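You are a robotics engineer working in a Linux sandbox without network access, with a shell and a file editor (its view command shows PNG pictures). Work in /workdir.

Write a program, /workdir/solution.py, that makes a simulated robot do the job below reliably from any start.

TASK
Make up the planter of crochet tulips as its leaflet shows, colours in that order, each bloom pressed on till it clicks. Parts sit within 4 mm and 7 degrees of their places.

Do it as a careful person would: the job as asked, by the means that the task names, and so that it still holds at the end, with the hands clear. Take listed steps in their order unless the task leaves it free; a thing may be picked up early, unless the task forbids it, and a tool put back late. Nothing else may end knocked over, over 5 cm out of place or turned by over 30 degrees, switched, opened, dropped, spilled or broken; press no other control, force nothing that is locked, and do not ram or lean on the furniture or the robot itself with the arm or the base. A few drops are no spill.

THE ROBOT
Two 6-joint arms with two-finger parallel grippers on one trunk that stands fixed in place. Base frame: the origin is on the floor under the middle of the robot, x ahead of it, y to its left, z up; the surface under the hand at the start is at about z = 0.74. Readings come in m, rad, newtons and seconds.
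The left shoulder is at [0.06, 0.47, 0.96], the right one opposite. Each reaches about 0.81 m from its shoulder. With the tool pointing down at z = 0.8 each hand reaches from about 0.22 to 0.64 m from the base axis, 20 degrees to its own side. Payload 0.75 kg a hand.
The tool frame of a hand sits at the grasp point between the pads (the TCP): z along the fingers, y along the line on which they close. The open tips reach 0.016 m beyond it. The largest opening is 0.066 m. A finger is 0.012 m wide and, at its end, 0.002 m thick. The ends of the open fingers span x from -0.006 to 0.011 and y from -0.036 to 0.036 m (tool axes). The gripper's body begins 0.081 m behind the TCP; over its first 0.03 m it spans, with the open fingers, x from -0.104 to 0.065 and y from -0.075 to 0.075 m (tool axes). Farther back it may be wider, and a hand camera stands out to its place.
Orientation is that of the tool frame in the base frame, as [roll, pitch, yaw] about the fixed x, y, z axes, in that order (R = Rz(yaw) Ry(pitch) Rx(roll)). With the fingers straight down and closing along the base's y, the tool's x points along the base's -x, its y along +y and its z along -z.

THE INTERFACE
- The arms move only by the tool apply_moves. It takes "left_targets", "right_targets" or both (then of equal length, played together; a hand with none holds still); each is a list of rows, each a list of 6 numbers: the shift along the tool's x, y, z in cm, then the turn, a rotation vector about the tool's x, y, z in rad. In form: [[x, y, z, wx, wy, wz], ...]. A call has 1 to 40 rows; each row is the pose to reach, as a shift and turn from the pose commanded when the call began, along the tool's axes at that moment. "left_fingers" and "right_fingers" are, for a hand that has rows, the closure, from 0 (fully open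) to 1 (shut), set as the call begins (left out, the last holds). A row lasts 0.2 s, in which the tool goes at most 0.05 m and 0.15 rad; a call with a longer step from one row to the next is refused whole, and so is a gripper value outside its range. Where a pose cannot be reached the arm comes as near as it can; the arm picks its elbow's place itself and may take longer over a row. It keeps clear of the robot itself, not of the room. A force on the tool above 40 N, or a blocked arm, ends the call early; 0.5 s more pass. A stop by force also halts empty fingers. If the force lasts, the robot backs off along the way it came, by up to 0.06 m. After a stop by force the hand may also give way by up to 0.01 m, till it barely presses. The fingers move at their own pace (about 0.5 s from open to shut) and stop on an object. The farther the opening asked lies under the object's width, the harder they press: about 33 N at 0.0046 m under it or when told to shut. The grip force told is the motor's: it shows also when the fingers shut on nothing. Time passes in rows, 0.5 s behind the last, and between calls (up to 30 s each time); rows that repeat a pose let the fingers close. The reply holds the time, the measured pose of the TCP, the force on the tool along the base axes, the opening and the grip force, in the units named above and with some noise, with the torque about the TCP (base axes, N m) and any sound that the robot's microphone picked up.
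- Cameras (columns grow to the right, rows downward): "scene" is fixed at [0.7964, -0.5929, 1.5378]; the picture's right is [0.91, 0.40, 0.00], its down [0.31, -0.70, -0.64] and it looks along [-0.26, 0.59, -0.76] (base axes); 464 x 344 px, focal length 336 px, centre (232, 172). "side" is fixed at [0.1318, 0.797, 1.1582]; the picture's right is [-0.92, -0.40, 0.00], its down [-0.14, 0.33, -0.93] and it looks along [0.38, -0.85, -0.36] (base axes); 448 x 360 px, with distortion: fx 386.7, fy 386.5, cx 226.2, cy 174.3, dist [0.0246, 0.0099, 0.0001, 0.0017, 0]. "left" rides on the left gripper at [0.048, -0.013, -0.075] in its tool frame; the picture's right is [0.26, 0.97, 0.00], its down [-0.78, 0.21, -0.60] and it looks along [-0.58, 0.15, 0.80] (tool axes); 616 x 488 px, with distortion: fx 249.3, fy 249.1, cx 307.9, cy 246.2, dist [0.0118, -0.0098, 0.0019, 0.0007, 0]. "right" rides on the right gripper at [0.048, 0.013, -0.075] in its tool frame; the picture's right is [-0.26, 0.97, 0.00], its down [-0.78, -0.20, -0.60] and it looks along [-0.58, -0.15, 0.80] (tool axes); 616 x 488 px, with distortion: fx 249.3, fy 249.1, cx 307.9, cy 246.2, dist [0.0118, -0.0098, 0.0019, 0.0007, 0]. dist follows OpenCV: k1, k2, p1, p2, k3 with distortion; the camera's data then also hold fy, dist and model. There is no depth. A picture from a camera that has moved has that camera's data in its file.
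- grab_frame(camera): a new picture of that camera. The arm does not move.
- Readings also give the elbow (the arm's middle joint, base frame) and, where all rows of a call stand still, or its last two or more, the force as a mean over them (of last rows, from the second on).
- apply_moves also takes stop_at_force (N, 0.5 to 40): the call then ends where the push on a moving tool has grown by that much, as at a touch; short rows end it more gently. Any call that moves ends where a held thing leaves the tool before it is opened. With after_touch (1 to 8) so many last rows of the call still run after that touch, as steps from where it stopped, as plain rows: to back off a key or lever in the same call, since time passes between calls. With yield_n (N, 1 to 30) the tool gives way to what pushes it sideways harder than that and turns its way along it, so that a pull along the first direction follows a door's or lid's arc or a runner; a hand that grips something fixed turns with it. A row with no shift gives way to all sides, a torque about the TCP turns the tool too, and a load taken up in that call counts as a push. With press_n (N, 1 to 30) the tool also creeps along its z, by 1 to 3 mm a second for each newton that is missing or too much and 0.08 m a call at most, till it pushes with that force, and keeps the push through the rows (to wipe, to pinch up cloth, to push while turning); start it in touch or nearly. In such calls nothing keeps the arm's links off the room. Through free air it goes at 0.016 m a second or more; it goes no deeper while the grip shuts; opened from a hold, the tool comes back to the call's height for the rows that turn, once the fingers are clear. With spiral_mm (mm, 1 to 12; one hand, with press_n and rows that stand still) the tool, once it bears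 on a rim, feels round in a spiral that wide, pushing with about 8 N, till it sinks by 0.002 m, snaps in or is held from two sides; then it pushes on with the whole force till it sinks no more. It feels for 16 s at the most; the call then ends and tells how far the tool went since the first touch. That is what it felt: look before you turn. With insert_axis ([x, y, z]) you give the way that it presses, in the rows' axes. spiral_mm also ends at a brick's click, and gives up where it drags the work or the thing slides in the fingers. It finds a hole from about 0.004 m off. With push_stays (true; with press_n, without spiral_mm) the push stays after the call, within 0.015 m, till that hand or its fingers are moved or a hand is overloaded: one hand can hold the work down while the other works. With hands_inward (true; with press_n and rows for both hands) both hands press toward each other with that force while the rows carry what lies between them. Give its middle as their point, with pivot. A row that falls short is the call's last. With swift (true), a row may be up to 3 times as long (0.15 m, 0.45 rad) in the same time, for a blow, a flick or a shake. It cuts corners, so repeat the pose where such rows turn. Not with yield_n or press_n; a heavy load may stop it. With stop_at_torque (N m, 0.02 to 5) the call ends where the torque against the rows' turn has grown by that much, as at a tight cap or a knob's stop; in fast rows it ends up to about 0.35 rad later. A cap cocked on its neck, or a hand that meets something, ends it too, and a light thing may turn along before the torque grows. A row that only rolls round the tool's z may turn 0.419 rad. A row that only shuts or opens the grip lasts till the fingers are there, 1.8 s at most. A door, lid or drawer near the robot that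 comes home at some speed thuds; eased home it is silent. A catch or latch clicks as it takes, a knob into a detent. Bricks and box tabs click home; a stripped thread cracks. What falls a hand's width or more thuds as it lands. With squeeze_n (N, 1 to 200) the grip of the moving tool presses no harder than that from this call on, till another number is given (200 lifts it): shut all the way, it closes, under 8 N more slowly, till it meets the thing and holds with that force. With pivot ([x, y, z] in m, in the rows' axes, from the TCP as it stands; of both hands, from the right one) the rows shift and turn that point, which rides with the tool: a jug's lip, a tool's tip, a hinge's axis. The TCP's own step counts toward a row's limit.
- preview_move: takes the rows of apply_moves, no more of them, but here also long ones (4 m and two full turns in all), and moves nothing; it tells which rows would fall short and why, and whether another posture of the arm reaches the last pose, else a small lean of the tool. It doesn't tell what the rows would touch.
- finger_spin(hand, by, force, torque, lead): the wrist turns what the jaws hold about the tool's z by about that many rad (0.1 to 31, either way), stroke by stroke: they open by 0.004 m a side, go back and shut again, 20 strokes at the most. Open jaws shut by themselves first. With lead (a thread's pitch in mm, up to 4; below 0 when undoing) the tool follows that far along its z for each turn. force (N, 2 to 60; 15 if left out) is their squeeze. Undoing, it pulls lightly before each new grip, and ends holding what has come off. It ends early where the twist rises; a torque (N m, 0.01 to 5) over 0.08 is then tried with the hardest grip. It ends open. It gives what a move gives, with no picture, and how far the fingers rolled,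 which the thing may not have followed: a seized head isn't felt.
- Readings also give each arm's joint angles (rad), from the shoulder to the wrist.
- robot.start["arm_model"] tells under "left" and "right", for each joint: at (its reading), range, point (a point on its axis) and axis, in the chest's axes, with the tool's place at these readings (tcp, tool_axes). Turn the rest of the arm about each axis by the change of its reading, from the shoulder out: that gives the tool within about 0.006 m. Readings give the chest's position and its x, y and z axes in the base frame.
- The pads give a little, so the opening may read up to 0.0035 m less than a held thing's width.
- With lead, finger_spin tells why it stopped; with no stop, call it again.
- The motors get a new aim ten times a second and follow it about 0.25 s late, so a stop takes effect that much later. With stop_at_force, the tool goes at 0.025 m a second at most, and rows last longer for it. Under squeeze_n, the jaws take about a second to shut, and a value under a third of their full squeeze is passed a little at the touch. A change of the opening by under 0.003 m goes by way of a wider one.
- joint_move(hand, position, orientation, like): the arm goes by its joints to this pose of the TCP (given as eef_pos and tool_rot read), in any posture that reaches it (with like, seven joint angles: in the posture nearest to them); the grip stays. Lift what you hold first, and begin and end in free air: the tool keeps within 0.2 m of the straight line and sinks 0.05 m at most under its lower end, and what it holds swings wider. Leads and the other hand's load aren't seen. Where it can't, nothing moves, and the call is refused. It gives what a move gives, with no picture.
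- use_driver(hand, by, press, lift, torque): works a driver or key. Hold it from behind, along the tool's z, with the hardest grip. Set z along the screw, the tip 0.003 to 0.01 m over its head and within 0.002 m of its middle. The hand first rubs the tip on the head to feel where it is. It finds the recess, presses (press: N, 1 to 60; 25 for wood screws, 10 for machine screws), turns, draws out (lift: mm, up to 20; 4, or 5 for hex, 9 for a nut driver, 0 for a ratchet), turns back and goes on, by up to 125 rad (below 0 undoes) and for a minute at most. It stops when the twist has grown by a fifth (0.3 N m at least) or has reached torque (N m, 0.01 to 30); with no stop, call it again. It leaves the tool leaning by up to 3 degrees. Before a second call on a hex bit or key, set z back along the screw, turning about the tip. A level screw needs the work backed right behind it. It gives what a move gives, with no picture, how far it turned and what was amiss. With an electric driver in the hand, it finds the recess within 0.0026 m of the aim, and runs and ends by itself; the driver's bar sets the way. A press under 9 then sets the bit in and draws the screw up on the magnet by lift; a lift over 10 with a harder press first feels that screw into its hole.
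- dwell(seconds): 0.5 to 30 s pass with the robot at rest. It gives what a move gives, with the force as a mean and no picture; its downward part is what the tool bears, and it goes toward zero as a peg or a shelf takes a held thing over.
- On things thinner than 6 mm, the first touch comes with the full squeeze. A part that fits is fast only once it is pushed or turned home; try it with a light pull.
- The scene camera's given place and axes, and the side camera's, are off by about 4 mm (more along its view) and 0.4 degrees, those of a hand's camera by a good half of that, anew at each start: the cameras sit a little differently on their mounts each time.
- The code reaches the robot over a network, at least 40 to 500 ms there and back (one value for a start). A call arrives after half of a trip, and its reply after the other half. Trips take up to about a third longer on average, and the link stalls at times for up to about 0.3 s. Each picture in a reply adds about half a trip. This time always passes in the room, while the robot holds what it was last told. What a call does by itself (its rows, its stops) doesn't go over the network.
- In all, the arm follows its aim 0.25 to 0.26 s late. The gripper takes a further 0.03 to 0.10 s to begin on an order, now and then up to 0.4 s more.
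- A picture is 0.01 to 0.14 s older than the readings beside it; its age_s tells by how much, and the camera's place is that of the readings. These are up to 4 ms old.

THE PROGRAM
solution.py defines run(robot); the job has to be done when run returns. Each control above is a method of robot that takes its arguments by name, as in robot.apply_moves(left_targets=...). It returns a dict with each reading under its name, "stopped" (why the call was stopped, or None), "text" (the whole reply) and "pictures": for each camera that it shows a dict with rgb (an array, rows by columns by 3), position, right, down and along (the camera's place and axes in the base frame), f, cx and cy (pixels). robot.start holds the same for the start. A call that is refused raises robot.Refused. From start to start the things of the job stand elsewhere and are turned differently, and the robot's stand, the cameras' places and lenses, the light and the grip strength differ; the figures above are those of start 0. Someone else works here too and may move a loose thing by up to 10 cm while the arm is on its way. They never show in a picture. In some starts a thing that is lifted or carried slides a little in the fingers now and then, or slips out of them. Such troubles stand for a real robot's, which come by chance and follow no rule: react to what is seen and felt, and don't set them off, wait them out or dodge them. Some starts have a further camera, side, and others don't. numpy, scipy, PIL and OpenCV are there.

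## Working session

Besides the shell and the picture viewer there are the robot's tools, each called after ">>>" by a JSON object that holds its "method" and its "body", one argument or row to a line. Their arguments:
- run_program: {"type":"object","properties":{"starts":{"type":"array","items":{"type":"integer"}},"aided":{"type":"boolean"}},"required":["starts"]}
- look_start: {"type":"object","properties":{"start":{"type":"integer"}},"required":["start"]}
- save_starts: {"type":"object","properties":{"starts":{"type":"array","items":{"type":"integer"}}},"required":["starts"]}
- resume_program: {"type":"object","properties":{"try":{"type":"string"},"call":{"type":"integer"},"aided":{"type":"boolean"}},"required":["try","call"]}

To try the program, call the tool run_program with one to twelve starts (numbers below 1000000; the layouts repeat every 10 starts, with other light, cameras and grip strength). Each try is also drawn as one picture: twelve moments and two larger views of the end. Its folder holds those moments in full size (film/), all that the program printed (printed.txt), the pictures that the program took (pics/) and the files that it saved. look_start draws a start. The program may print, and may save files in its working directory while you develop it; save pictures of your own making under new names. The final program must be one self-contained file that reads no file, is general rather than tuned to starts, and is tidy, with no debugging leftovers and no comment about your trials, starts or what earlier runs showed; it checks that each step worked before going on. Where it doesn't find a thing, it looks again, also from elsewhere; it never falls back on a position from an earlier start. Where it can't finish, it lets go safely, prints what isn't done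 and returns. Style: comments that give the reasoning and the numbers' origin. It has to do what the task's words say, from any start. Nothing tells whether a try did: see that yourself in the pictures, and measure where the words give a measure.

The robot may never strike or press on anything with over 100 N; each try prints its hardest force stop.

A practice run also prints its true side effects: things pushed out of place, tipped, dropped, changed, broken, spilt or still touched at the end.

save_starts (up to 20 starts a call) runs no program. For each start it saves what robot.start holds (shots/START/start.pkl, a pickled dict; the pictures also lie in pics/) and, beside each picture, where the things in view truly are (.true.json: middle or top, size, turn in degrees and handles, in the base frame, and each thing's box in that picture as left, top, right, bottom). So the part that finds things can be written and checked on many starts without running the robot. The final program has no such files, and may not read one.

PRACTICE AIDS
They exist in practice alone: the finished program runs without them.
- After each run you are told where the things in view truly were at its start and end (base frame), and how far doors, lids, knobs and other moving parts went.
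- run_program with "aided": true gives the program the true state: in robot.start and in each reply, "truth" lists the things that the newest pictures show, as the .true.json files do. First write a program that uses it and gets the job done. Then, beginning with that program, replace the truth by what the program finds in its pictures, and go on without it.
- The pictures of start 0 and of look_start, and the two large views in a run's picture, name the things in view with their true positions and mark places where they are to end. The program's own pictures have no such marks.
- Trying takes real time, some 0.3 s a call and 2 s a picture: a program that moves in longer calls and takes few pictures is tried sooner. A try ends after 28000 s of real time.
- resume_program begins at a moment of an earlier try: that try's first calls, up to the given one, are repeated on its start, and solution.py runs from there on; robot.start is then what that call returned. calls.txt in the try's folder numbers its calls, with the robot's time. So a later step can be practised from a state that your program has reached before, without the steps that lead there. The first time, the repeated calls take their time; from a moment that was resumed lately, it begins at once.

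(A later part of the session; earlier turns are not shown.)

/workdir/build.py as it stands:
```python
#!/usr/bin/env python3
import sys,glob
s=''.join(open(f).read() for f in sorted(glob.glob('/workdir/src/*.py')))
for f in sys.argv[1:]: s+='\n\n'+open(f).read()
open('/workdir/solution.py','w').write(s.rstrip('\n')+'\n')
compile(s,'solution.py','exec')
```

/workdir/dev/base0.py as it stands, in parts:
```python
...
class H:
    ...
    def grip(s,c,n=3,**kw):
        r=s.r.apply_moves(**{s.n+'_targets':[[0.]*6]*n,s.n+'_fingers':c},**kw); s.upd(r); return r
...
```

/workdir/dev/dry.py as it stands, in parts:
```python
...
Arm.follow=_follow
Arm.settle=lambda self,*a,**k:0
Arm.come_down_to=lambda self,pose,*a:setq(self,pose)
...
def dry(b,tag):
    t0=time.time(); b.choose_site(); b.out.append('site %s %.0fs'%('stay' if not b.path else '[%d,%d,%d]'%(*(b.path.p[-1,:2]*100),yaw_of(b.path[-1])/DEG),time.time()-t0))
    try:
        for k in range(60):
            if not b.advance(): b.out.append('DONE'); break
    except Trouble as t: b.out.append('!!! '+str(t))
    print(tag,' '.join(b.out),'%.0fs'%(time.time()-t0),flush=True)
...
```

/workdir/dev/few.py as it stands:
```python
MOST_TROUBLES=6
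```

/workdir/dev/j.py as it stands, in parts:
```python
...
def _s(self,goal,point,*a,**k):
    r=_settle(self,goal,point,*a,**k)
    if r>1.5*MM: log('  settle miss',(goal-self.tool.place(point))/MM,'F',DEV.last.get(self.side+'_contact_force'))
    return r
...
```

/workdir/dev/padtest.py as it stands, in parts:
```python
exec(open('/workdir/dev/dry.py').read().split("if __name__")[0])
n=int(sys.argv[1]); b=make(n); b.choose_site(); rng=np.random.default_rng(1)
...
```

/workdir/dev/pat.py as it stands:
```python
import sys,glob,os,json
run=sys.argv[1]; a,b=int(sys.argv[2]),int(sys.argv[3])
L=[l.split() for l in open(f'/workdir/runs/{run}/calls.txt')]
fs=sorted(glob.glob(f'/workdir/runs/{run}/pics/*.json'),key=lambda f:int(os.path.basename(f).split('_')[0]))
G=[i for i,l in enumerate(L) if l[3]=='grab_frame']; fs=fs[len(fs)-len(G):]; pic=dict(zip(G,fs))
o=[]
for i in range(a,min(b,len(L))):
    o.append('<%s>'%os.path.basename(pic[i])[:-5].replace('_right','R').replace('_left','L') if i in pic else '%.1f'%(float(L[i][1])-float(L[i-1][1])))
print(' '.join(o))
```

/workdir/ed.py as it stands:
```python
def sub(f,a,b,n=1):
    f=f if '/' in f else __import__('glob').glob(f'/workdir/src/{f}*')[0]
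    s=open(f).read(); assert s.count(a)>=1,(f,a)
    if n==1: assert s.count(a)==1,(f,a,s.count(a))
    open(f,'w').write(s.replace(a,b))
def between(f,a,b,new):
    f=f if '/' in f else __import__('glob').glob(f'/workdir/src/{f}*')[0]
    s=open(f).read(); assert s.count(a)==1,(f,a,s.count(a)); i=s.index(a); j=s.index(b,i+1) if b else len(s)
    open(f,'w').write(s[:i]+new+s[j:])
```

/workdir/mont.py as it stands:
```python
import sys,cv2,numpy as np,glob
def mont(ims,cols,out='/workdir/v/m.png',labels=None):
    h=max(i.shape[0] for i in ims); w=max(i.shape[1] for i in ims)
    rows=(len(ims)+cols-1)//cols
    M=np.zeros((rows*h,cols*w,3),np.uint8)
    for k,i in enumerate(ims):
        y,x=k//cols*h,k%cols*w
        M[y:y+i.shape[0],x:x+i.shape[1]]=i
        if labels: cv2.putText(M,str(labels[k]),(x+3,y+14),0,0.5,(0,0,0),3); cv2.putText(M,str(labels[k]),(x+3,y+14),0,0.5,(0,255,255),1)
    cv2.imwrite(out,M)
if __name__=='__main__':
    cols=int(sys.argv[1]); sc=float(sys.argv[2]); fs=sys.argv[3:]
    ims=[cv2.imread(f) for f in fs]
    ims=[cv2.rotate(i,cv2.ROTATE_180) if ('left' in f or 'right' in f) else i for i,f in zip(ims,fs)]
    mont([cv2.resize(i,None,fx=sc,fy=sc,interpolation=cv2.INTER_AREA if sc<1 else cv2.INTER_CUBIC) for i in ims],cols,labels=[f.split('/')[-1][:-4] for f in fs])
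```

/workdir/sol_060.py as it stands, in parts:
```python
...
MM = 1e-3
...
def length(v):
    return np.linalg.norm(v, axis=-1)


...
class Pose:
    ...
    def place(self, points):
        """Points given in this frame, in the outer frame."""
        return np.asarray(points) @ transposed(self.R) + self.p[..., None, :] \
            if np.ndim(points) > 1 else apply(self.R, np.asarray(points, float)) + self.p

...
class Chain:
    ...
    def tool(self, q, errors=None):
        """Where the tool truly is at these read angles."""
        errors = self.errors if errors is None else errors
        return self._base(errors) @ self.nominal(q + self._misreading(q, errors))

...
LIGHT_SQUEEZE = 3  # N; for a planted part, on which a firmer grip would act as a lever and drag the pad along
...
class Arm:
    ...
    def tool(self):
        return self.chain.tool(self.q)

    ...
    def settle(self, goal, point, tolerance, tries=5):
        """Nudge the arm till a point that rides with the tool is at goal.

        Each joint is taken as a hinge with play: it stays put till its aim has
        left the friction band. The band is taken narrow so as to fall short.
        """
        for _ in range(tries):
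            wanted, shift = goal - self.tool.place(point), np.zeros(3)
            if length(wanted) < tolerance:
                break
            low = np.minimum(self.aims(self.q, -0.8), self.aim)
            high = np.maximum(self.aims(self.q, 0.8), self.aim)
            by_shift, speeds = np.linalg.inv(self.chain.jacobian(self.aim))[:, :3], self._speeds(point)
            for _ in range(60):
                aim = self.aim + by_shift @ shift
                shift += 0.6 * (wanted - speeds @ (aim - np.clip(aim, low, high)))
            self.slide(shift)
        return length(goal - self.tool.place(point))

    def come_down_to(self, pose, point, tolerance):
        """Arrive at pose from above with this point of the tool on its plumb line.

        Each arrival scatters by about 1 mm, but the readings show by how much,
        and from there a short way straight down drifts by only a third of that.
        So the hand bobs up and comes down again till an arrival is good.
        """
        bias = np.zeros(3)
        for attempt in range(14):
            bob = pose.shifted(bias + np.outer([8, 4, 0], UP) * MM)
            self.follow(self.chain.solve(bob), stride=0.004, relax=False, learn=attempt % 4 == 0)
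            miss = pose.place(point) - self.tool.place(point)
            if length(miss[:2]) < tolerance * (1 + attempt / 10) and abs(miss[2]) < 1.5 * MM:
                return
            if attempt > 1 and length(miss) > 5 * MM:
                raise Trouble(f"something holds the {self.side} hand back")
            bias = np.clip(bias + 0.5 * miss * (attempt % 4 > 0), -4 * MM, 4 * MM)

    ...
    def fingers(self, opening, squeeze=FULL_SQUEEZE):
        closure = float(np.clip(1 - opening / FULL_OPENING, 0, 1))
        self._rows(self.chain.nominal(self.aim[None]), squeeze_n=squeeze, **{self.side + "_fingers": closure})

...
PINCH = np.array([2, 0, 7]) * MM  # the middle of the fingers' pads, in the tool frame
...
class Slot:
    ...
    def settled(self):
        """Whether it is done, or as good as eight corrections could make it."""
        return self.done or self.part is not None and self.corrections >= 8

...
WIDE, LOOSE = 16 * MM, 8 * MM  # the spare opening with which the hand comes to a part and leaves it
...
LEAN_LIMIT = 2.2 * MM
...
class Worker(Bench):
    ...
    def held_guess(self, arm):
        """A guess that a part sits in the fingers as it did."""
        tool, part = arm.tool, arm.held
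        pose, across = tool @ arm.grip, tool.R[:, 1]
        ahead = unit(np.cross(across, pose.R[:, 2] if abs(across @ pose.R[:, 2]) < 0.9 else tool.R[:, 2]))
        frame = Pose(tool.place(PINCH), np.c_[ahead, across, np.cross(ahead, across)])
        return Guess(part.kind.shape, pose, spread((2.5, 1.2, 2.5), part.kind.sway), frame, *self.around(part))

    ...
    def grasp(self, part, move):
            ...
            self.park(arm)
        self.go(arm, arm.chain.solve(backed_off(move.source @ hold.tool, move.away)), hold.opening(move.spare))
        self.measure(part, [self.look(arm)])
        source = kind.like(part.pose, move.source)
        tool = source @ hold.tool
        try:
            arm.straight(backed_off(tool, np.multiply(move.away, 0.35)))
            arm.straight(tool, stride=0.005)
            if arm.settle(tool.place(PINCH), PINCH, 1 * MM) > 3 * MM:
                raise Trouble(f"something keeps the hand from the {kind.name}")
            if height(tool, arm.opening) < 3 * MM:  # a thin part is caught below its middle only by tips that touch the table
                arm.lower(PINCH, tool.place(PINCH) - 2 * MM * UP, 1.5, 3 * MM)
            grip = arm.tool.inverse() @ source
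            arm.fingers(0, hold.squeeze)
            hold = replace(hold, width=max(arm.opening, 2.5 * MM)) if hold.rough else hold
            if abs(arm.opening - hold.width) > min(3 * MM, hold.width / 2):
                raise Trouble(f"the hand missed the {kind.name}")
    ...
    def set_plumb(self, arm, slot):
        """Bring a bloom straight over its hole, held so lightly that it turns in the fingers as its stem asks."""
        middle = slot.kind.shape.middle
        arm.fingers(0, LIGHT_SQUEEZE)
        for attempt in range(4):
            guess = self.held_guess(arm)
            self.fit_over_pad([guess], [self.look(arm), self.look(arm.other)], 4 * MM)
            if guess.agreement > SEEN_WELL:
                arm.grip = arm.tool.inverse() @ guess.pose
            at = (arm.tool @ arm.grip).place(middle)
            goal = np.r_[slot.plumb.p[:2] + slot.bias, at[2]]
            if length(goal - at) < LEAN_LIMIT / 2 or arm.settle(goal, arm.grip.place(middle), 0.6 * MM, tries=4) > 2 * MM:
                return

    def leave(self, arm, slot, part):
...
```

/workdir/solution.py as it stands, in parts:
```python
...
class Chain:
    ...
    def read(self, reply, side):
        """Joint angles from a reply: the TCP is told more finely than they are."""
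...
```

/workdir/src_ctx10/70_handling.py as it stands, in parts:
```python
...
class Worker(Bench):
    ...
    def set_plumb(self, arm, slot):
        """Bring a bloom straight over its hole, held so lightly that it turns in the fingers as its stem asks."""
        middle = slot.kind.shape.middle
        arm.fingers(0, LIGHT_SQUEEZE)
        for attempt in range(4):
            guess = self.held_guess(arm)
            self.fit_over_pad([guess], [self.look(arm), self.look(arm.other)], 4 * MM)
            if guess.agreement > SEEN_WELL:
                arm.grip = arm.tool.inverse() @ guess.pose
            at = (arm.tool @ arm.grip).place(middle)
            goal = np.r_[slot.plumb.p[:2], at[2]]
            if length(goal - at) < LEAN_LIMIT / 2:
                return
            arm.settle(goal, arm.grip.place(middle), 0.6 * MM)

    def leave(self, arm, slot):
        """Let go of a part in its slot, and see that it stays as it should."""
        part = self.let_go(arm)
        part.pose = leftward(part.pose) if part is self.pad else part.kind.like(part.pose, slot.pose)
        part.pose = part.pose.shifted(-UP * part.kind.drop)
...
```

```bash
cd /workdir; P=runs/060_start166/pics; Q=runs/060_start162/pics; python3 mont.py 3 0.85 $P/509_*.png $P/510_*.png $P/520_*.png $P/521_*.png $P/530_*.png $P/549_*.png $Q/722_*.png $Q/723_*.png $Q/733_*.png; for k in 510 521 531; do cut -c1-140 $P/${k}_*.json; echo; done
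```

```text
{"position": [0.3553, -0.0925, 0.9665], "right": [0.1724, 0.9507, -0.258], "down": [0.2066, 0.2212, 0.9531], "along": [0.9631, -0.2177, -0.1

{"position": [0.3546, -0.0912, 0.964], "right": [0.1779, 0.9498, -0.2573], "down": [0.1629, 0.2294, 0.9596], "along": [0.9704, -0.2126, -0.1

{"position": [0.3552, -0.0928, 0.9565], "right": [0.1828, 0.9495, -0.2546], "down": [0.172, 0.2241, 0.9592], "along": [0.968, -0.2192, -0.12
```

View /workdir/v/m.png

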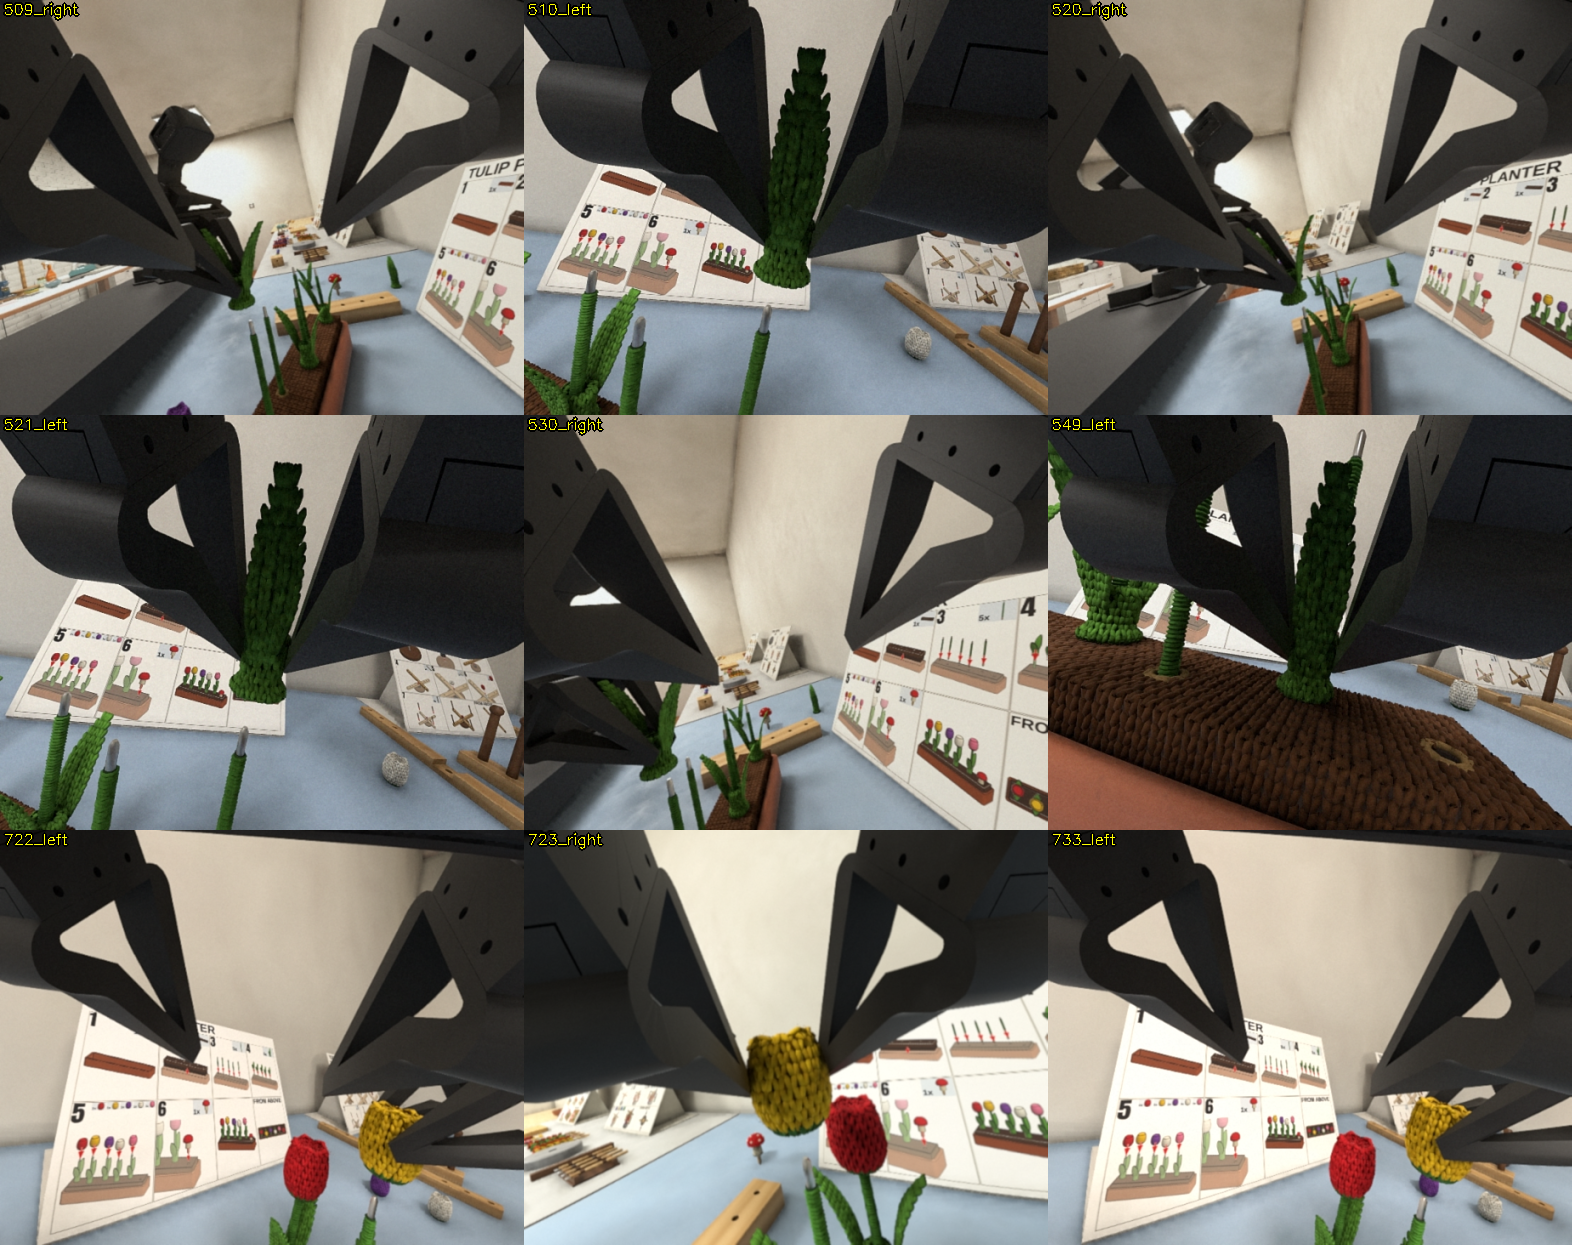

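```bash
cd /workdir; grep -n "joint_move\|dwell" runs/060_start164/calls.txt | head; cat runs/060_start164/printed.txt; python3 dev/pat.py 060_start164 0 130; grep -n "suppress\|except Trouble\|except NoWay\|except (" src/*.py | cut -c1-140; grep -l "force" runs/05[4-9]*/log.txt | head; grep -h " ! " runs/05[1-9]*/log.txt | grep -v "snap" | cut -c1-200 | head -20
```

```text
2:2 3.8 s joint_move
4:4 9.3 s joint_move
215:215 484.1 s joint_move
The leaflet shows, from the left: red, yellow, purple, white, pink
The planter has left its place.
Trouble: the planter is not where it was.
Trouble: something keeps the hand from the leaf pair.
Trouble: something keeps the hand from the red bloom.
The planter is made up.
-2019.3 0.8 4.8 0.7 2.2 <007L> 3.3 <010L> 4.2 <012L> 3.2 <015L> 4.4 <017L> 3.0 <020L> 2.6 <022L> 2.4 <025L> 3.8 <027L> 3.2 <030L> 3.6 <032L> 3.7 <035L> 2.8 <037L> 3.6 <040L> 3.4 <042L> 4.1 2.0 <046R> 3.3 <049R> 4.3 <051R> 3.3 <054R> 4.6 <056R> 3.0 <059R> 2.6 <061R> 2.6 <064R> 3.8 <066R> 3.1 <069R> 3.8 <071R> 3.6 <074R> 2.8 <076R> 3.6 <079R> 3.5 <081R> 4.0 32.2 <086L> 3.3 <088L> 4.2 <090L> 4.6 <093L> 3.0 <095L> 2.8 <097L> 2.7 <099L> 4.0 <102L> 3.4 <104L> 4.0 <107L> 4.0 <109L> 2.8 <111L> 3.6 <114L> 3.6 <116L> 4.3 2.2 <119R> 3.3 <122R> 4.3 <124R> 4.4 <127R> 3.2 <129R> 2.7 <131R> 2.6 <133R> 4.3 <136R> 3.5 <138R> 4.0 <140R> 4.0 <142R> 2.8 <145R> 3.6 <147R> 3.6 <149R> 4.0 30.9 5.4 <154R> 2.5 2.4 1.1
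src/30_arm.py:84:        with contextlib.suppress(Trouble):
src/60_bench.py:68:            except Trouble as trouble:
src/60_bench.py:91:                    with contextlib.suppress(NoWay):
src/60_bench.py:195:            except NoWay:
src/70_handling.py:96:        except Trouble:
src/70_handling.py:202:        except Trouble as trouble:
src/70_handling.py:330:        except Trouble as trouble:
src/85_run.py:145:            except Trouble as trouble:
src/85_run.py:165:            with contextlib.suppress(Trouble):
src/85_run.py:168:            with contextlib.suppress(Trouble):
src/85_run.py:179:    except (Hopeless, Trouble) as reason:
[118 287s]   ! apply_moves ['heard: thud']
[77 171s]   ! apply_moves ['stopped in row 12 (right hand): the held thing left the tool; the commanded pose is now the measured one']
[108 249s]   ! apply_moves ['stopped in row 9 (right hand): the held thing left the tool; the commanded pose is now the measured one']
[152 348s]   ! apply_moves ['stopped in row 10 (left hand): the held thing left the tool; the commanded pose is now the measured one']
```

```bash
cd /workdir; cat src/60_bench.py | cut -c1-170
```

```text
# ----------------------------------------------------------------------------
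# The bench: what is where, and looking and moving about on it
# ----------------------------------------------------------------------------

# Places of the left camera (x, y, z) and the spots on the table that it looks at
# (x, y); the right one mirrors them. They cover all that the arm can reach from
# several sides, and turn each joint enough to calibrate it.
SURVEY = np.array([(.25, .45, 1.10, .40, .45), (.45, .52, 1.12, .64, .47), (.42, .50, 1.05, .45, .10),
                   (.55, .40, 1.10, .50, .17), (.52, .33, 1.10, .70, .28), (.46, .16, 1.06, .76, .00),
                   (.38, .12, 1.12, .56, .02), (.28, .08, 1.10, .40, -.06), (.32, .14, 1.05, .70, .20),
                   (.35, .22, 1.08, .50, .42), (.30, .25, 1.12, .48, .24), (.22, .30, 1.10, .30, .14),
                   (.24, .16, 1.10, .25, -.02), (.27, .42, 1.10, .26, .26), (.30, .42, 1.05, .62, .05)])

KIT = [PLANTER_KIND, PAD_KIND, RACK_KIND, *BLOOM_KINDS.values(), TOADSTOOL_KIND] + [LEAVES_KIND, STEM_KIND] * 5
SEEN_WELL = 0.4  # true parts have half of their outline or more confirmed, ghosts a quarter


class Bench:
    def __init__(self, robot):
        self.link = Link(robot)
        self.arms = list(self.link.arms.values())
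        self.parts = [Part(kind) for kind in KIT]
        self.planter, self.pad, self.rack = self.parts[:3]
        self.clutter = Clutter()

    def placed(self, without=()):
        """The parts whose places are known, apart from those in a hand."""
        held = [arm.held for arm in self.arms]
        return [part for part in self.parts if not part.lost and part not in held and part not in without]

    def space(self, arm, without=(), other_postures=None, extra=()):
        """What an arm must avoid, with the other arm where it is or in the given postures."""
        other = arm.other
        postures = [other.q] if other_postures is None else other_postures
        moving = [arm_skin(other, q, other.opening) for q in postures]
        if other.held:
            moving += [other.chain.tool(q).place(other.load) for q in postures]
        return Space(arm, np.vstack([self.clutter.skin, *extra] + [part.skin for part in self.placed(without)]),
                     np.vstack(moving))

    def go(self, arm, q, opening=None):
        """Take an arm to a posture by a free way, setting the fingers to opening where there is most room."""
        space = self.space(arm)
        if opening is not None and abs(opening - arm.opening) > 2 * MM:
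            path = space.route(arm.q, q, min(arm.opening, opening))
            room = space.room(path, max(arm.opening, opening))
            roomy = np.argmax(room >= min(room.max(), TRAVEL_ROOM))
            if roomy:
                arm.follow(path[:roomy + 1])
            arm.fingers(opening)
        if np.abs(q - arm.q).max() > 0.02:
            arm.follow(space.route(arm.q, q, arm.opening, arm.load))

    def park(self, arm):
        self.go(arm, arm.parked)
        if not arm.aim_known:
            arm.regain_aim()

    def retreat(self, arm):
        """Park an arm from wherever it got stuck."""
        for away in ((0, 0), (10 * MM, 30 * MM), (40 * MM, 0), (40 * MM, 30 * MM)):
            try:
                if any(away):
                    arm.straight(backed_off(arm.tool, away), stride=0.006, learn=False)
                return self.park(arm)
            except Trouble as trouble:
                print(f"While backing off: {trouble}.")

    def look(self, arm):
        """Take a picture, and note the loose parts that are no longer where they were."""
        view = arm.look()
        self.clutter.carve(view)
        for part in self.placed():
            if not part.fitted and length(part.pose.p - view.pose.p) < 0.45 and view.emptiness(part.skin) > 0.55:
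                print(f"The {part.kind.name} has left its place.")
                part.lost = True
        return view

    def tour(self, shift=(0, 0, 0)):
        """Pictures of the whole table from above all things, with the cameras shifted so from their usual places."""
        views = []
        for arm in [arm for arm in self.arms if not arm.held]:
            mirror = np.array([1, np.sign(arm.chain.shoulder[1]), 1])
            self.park(arm.other)
            for row in SURVEY:
                pose = arm.looking((row[:3] + shift) * mirror, np.r_[row[3:], TABLE_Z + 0.02] * mirror, 14 * DEG)
                q = arm.chain.solve(pose)
                if arm.chain.possible(q):
                    with contextlib.suppress(NoWay):
                        self.go(arm, q, FULL_OPENING)
                        views.append(arm.look())
            self.park(arm)
        return views

    def survey(self):
        """Calibrate the arms and find the kit. Returns the pictures."""
        for arm in self.arms:
            arm.follow(np.linspace(arm.q, arm.parked, 20), learn=False)
            arm.regain_aim()
        views = self.tour()
        for arm in self.arms:
            arm.learn_camera([view for view in views if view.arm is arm])
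        calibrate(views, {arm.side: arm.chain for arm in self.arms})
        self.find_lost(Slices(views), standing_only=True)
        self.level(views)
        for view in views:
            self.clutter.carve(view)
        self.clutter.forget(self.placed())
        return views

    def level(self, views):
        """Calibration leaves the table a few mm off level: fit a plane through the parts' feet."""
        feet = np.array([part.pose.p - part.kind.rests[0].p for part in self.placed()])
        if len(feet) < 8:
            raise Hopeless("the kit is not on the table")
        middle = feet.mean(0)
        slope = least_squares(lambda slope: (feet - middle) @ np.r_[slope[:2], 1] + slope[2], np.zeros(3),
                              loss="soft_l1", f_scale=1 * MM).x
        R = swing(unit(np.r_[slope[:2], 1]), UP)
        anchor = Pose(np.r_[middle[:2], TABLE_Z + slope[2]] - R @ middle, R)
        for arm in self.arms:
            arm.chain.anchor = anchor
        for thing in views + self.placed():
            thing.pose = anchor @ thing.pose
        for part in self.placed():
            guess = self.guess(part, 3)
            fit([guess], views, 3 * MM)
            part.pose = guess.pose

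    def around(self, part):
        """The parts that may hide a part, and the green ones among them if it is green."""
        held = [arm.held for arm in self.arms if arm.held]
        for arm in self.arms:
            if arm.held:
                arm.held.pose = arm.tool @ arm.grip
        screens = [other for other in self.placed() + held if other is not part]
        return screens, [other for other in screens if {part.kind, other.kind} <= {STEM_KIND, LEAVES_KIND}]

    def guess(self, part, shift_mm):
        """A guess that a part is where it was last seen, resting as it did."""
        kind, pose, lean = part.kind, part.pose, 2.5
        if part is self.pad and part.fitted:
            pose, lean = standing(*pose.p[:2], yaw_of(pose), TABLE_Z + PAD_KIND.seat), 0.1
        elif abs(pose.R[2, 2]) > 0.99 and abs(part.skin[:, 2].min() - TABLE_Z) < 4 * MM:
            pose, lean = standing(*pose.p[:2], yaw_of(pose)) if pose.R[2, 2] > 0 else pose, 0.3
        swivel = np.clip(shift_mm * MM / length(kind.shape.corners[:, :2]).max() / DEG, 0.5, 6)
        return Guess(kind.shape, pose, spread((shift_mm, shift_mm, 1), (lean, lean, swivel)), None, *self.around(part))

    def planted_guess(self, part, rise_mm):
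        """A guess that a part rides on the axis of its hole, in which a stem may lean. Leaves turn at a touch."""
        mouth = min(self.pad.pose.place(HOLES), key=lambda mouth: length(mouth[:2] - part.pose.p[:2]))
        return Guess(part.kind.shape, standing(*mouth[:2], yaw_of(part.pose), part.pose.p[2]),
                     spread((1.5, 1.5, rise_mm), (2, 2, 15 if part.kind is LEAVES_KIND else 1)),
                     Pose(mouth, np.eye(3)), *self.around(part))

    def find_lost(self, slices, standing_only=False):
        lost = [part for part in self.parts if part.lost]
        for kind in dict.fromkeys(part.kind for part in lost):
            wanted = [part for part in lost if part.kind is kind]
            rests = kind.rests[:1] if standing_only else kind.rests
            taken = [part for part in self.placed() if not (part.fitted and self.planter.lost)]
            near = [part.pose.p for part in wanted if part.pose and part not in (self.planter, self.rack)]
            for part, guess in zip(wanted, slices.find(kind, len(wanted), rests, taken, near)):
                self.update(part, guess.pose)

    def search(self):
        """Find the parts that are lost, with the cameras at other places each time."""
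        for shift in ((0, 0, 0), (-0.04, 0.04, -0.03), (0.03, -0.03, 0.03)):
            if any(part.lost for part in self.parts):
                self.find_lost(Slices(self.tour(shift)))
        lost = [part.kind.name for part in self.parts if part.lost]
        if lost:
            raise Hopeless(f"these can't be found: {', '.join(lost)}")

    def update(self, part, pose):
        """Note where a part is. All that is fitted rides with the planter and the pad."""
        if part is self.planter and part.pose or part is self.pad and part.fitted:
            shift = part.kind.like(pose, part.pose) @ part.pose.inverse()
            shift.R = turn(rotvec_of(shift.R))  # or rounding errors would double at each update
            for rider in self.parts:
                if rider.fitted or rider is self.planter:
                    rider.pose = shift @ rider.pose
        else:
            part.pose = part.kind.like(pose, part.pose) if part.fitted else pose
        part.lost = False

    def watch(self, arm, points, eyes, nearest, without=(), other_postures=None, steepness=30 * DEG):
        """Take an arm to the best place from which it sees these points, and look."""
        space = self.space(arm, other_postures=other_postures)
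        for q in itertools.islice(lookouts(space, points, self.placed(without), eyes, nearest, steepness), 6):
            try:
                self.go(arm, q, FULL_OPENING)
            except NoWay:
                continue
            return self.look(arm)
        raise Trouble(f"the {arm.side} arm has no place to watch from")
```

```bash
cd /workdir; python3 dev/pat.py 060_start164 124 232
```

```text
30.9 5.4 <154R> 2.5 2.4 1.1 1.0 2.5 <160R> 6.1 <163R> 2.5 1.1 1.2 1.0 1.0 3.1 <170R> 14.8 1.2 5.2 <175L> 2.5 2.4 1.0 2.5 <180L> 7.9 <183L> 2.5 1.2 1.2 0.9 1.0 3.2 <190L> 7.6 1.0 6.0 <195R> 2.3 2.4 1.1 1.2 1.2 1.1 1.5 2.6 <204R> 7.9 <207R> 2.7 1.1 1.0 1.0 3.1 <213R> 7.3 1.0 5.0 <218L> 2.5 2.4 1.1 1.2 1.0 2.5 <225L> 7.0 <227L> 2.5 1.4 1.1 1.0 1.0 3.1 <235L> 1.5 8.0 <238L> 2.3 2.4 2.4 2.3 2.2 1.6 0.8 2.5 <248L> 5.6 0.8 1.0 2.0 <253L> 3.3 <255L> 4.3 <257L> 3.2 <260L> 4.6 <262L> 3.0 <264L> 2.6 <266L> 2.4 <268L>
```

```bash
cd /workdir; P=runs/060_start164/pics; python3 mont.py 2 1 $P/238_*.png $P/248_*.png; for k in 238 248; do cut -c1-140 $P/${k}_*.json; echo; done
```

```text
{"position": [0.5154, 0.2141, 0.8692], "right": [0.9398, 0.3013, -0.1617], "down": [0.2258, -0.1917, 0.9551], "along": [0.2569, -0.9341, -0.

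{"position": [0.5147, 0.2121, 0.8674], "right": [0.9262, 0.3652, -0.0937], "down": [0.1263, -0.0666, 0.9897], "along": [0.3553, -0.9285, -0.
```

View /workdir/v/m.png

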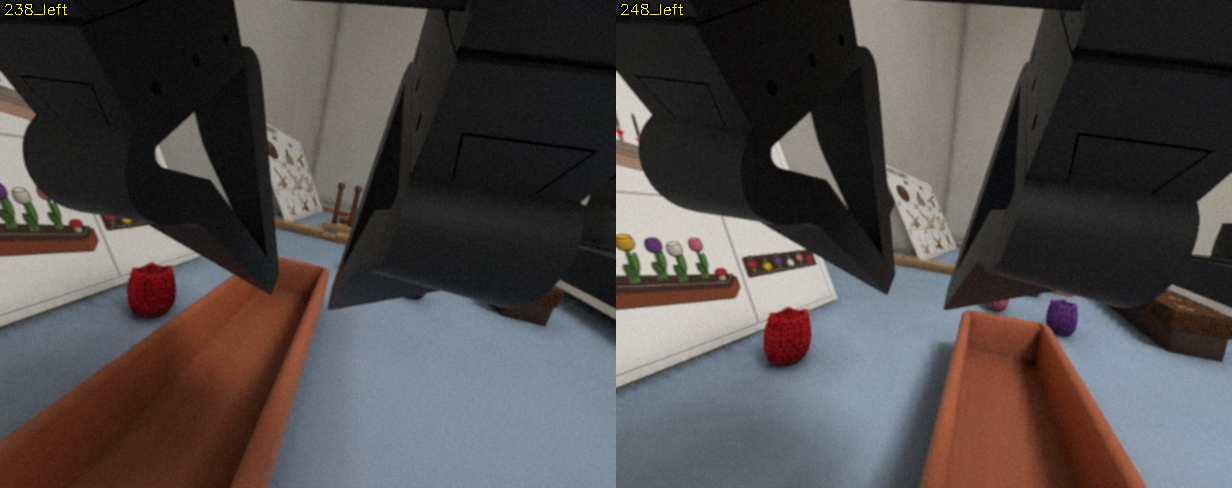

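```bash
cd /workdir; export OMP_NUM_THREADS=1 OPENBLAS_NUM_THREADS=1; python3 - <<'E'
from ed import *
sub('30','''        """Nudge the arm till a point that rides with the tool is at goal.

        Each joint is taken as a hinge with play: it stays put till its aim has
        left the friction band. The band is taken narrow so as to fall short.
        """
        for _ in range(tries):
            wanted, shift = goal - self.tool.place(point), np.zeros(3)
            if length(wanted) < tolerance:
                break
''','''        """Nudge the arm till a point that rides with the tool is at goal. Returns the way that is left.

        Each joint is taken as a hinge with play: it stays put till its aim has
        left the friction band. The band is taken narrow so as to fall short.
        Yet the elbow breaks loose with a jerk of up to 5 mm in height, so a further
        nudge is a gamble, and the tolerance (one for all axes, or one for each) grows.
        """
        for attempt in range(tries):
            wanted, shift = goal - self.tool.place(point), np.zeros(3)
            blocked = length(wanted) > (7 if attempt else 12) * MM  # then a nudge would only press harder
            if blocked or length(wanted / tolerance) < 1 + attempt / 4:
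                break
''')
sub('30','''        return length(goal - self.tool.place(point))

    def come_down_to''','''        return goal - self.tool.place(point)

    def come_down_to''')
sub('30','''        bias = np.zeros(3)
        for attempt in range(14):''','''        bias, far_off = np.zeros(3), 0
        for attempt in range(14):''')
sub('30','''            if attempt > 1 and length(miss) > 5 * MM:
''','''            far_off = far_off + 1 if length(miss) > 5 * MM else 0
            if far_off > 2:
''')
sub('70','''if arm.settle(tool.place(PINCH), PINCH, 1 * MM) > 3 * MM:''','''if length(arm.settle(tool.place(PINCH), PINCH, 1 * MM)) > 3 * MM:''')
sub('70','''        for attempt in range(4):
            guess = self.held_guess(arm)
            self.fit_over_pad''','''        for _ in range(4):
            guess = self.held_guess(arm)
            self.fit_over_pad''')
sub('70','''            if length(goal - at) < LEAN_LIMIT / 2 or arm.settle(goal, arm.grip.place(middle), 0.6 * MM, tries=4) > 2 * MM:
                return
''','''            if length(goal - at) < LEAN_LIMIT / 2:
                return
            if length(arm.settle(goal, arm.grip.place(middle), np.array([0.5, 0.5, 2]) * MM, tries=4)[:2]) > LEAN_LIMIT:
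                return
            if length(goal - at) > LEAN_LIMIT:  # a long way leaves a twist in the grip, which is let out by gripping anew
                arm.fingers(arm.opening + LOOSE / 2)
                arm.fingers(0, LIGHT_SQUEEZE)
''')
sub('42','''as good as eight corrections could make it''','''as good as a dozen corrections could make it''')
sub('42','''self.corrections >= 8''','''self.corrections >= 12''')
sub('dev/j.py','''    if r>1.5*MM: log''','''    if length(r)>2*MM: log''')
sub('dev/dry.py','''Arm.settle=lambda self,*a,**k:0''','''Arm.settle=lambda self,*a,**k:np.zeros(3)''')
E
grep -n "settle(" src/*.py | cut -c1-170; cat >> dev/j.py <<'E'
MOST_ADJ=30
E
./build.py; python3 dev/dry.py 1 2>&1 | cut -c1-700; sed -n 1,26p dev/j.py | cut -c1-200
```

```text
src/30_arm.py:175:    def settle(self, goal, point, tolerance, tries=5):
src/70_handling.py:87:            if length(arm.settle(tool.place(PINCH), PINCH, 1 * MM)) > 3 * MM:
src/70_handling.py:237:                arm.settle(tools[k].place(arm.grip.place(corner)), arm.grip.place(corner), 1 * MM, tries=3)
src/70_handling.py:267:            if length(arm.settle(goal, arm.grip.place(middle), np.array([0.5, 0.5, 2]) * MM, tries=4)[:2]) > LEAN_LIMIT:
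1 site [52,6,100] 22s pa>[28,10]:L3.0 DRAG:L0.9@19[52,6,100] pa:L1.2 (27,87) (34,117) st:L0.1 (21,102) st:L0.4 (21,102) st:L0.4 (21,102) st:L0.0 (21,102) st:L0.5 (21,117) le:L1.2 (26,72) le:L1.5 (26,57) le>[28,11]:L5.1 le:R1.3 (37,91) le:L1.4 (26,72) le>[65,50]:L4.8 le:L1.4 (26,57) (19,89) (19,89) (19,74) re>[33,-12]:R3.2 re:L0.0 (21,116) ye:L0.0 (21,116) pu:R0.6 (21,84) wh:R0.1 (21,106) pi:R0.1 (21,106) (19,89) (24,89) (19,74) to:R0.0 (21,91) (19,89) (24,89) (19,74) DONE 61s
# ---- full job with logging ----
import traceback
def _err(part):
    """truth of the nearest thing of that kind against the belief"""
    key={'planter':'planter','pad':'pad','leaf pair':'leaf'}.get(part.kind.name,part.kind.name.split()[-1])
    c=part.kind.shape.corners; p=part.pose.place((c.min(0)+c.max(0))/2)
    T=[t for t in DEV.truth if key in t['name']]
    if not T: return ''
    t=min(T,key=lambda t:length(np.array(t['centre'])-p)); return f"truth {t['centre']} d{(np.array(t['centre'])-p)/MM} yaw{t['yaw']} tilt{t['tilt']} z{t['foot_top_z']}"
class Dev(Job):
    def dev_state(s): return dict(colours=[x.kind.name.split()[0] for x in s.steps[3]] if s.steps else None,slots=[(s.parts.index(x.part) if x.part else None,x.done) for x in s.slots],path=P2(s.path),
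        holds=[a.held and (P2(a.hold.tool),a.hold.width,a.hold.fits,a.hold.squeeze) for a in s.arms])
    def dev_restore(s,d):
        s.lay_out(d['colours']); s.path=d['path'] and Pose(*d['path']); s.decided=d['decided']; s.inspected=None if d.get('inspected') is None else s.steps[d['inspected']]
        for x,(k,done) in zip(s.slots,d['slots']): x.part=None if k is None else s.parts[k]; x.done=done; x.clicked=x.kind.clicks and k is not None
        for a,h in zip(s.arms,d['holds']): a.hold=h and Hold(Pose(*h[0]),h[1],0,*h[2:])
    def advance(s): checkpoint(s); dump_views(); return super().advance()
    def choose_site(s):
        super().choose_site(); log('SITE',s.site.p*100,yaw_of(s.site)/DEG,bool(s.path))
    def carry_out(s,m,part,slot=None):
        if m.arm:
            t=m.target@m.hold.tool
            log('MOVE',part.kind.name,m.arm.side,'%.1f'%m.cost,'from',part.pose.p[:2]*100,('slot %d'%s.slots.index(slot)) if m.last else 'rest',m.target.p[:2]*100,'h%d t%d'%(np.arctan2(t.R[1,2],t.R[0,
        super().carry_out(m,part,slot)
        if m.arm.held: log('MOVE spoilt',rotvec_of(m.hold.tool.R@m.arm.grip.R)/DEG)
    def plan_rough(s,part):
```

```bash
cd /workdir; ./build.py dev/h.py dev/j.py dev/few.py; python3 -c "import ast;ast.parse(open('solution.py').read())"
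```

```text
(no output)
```

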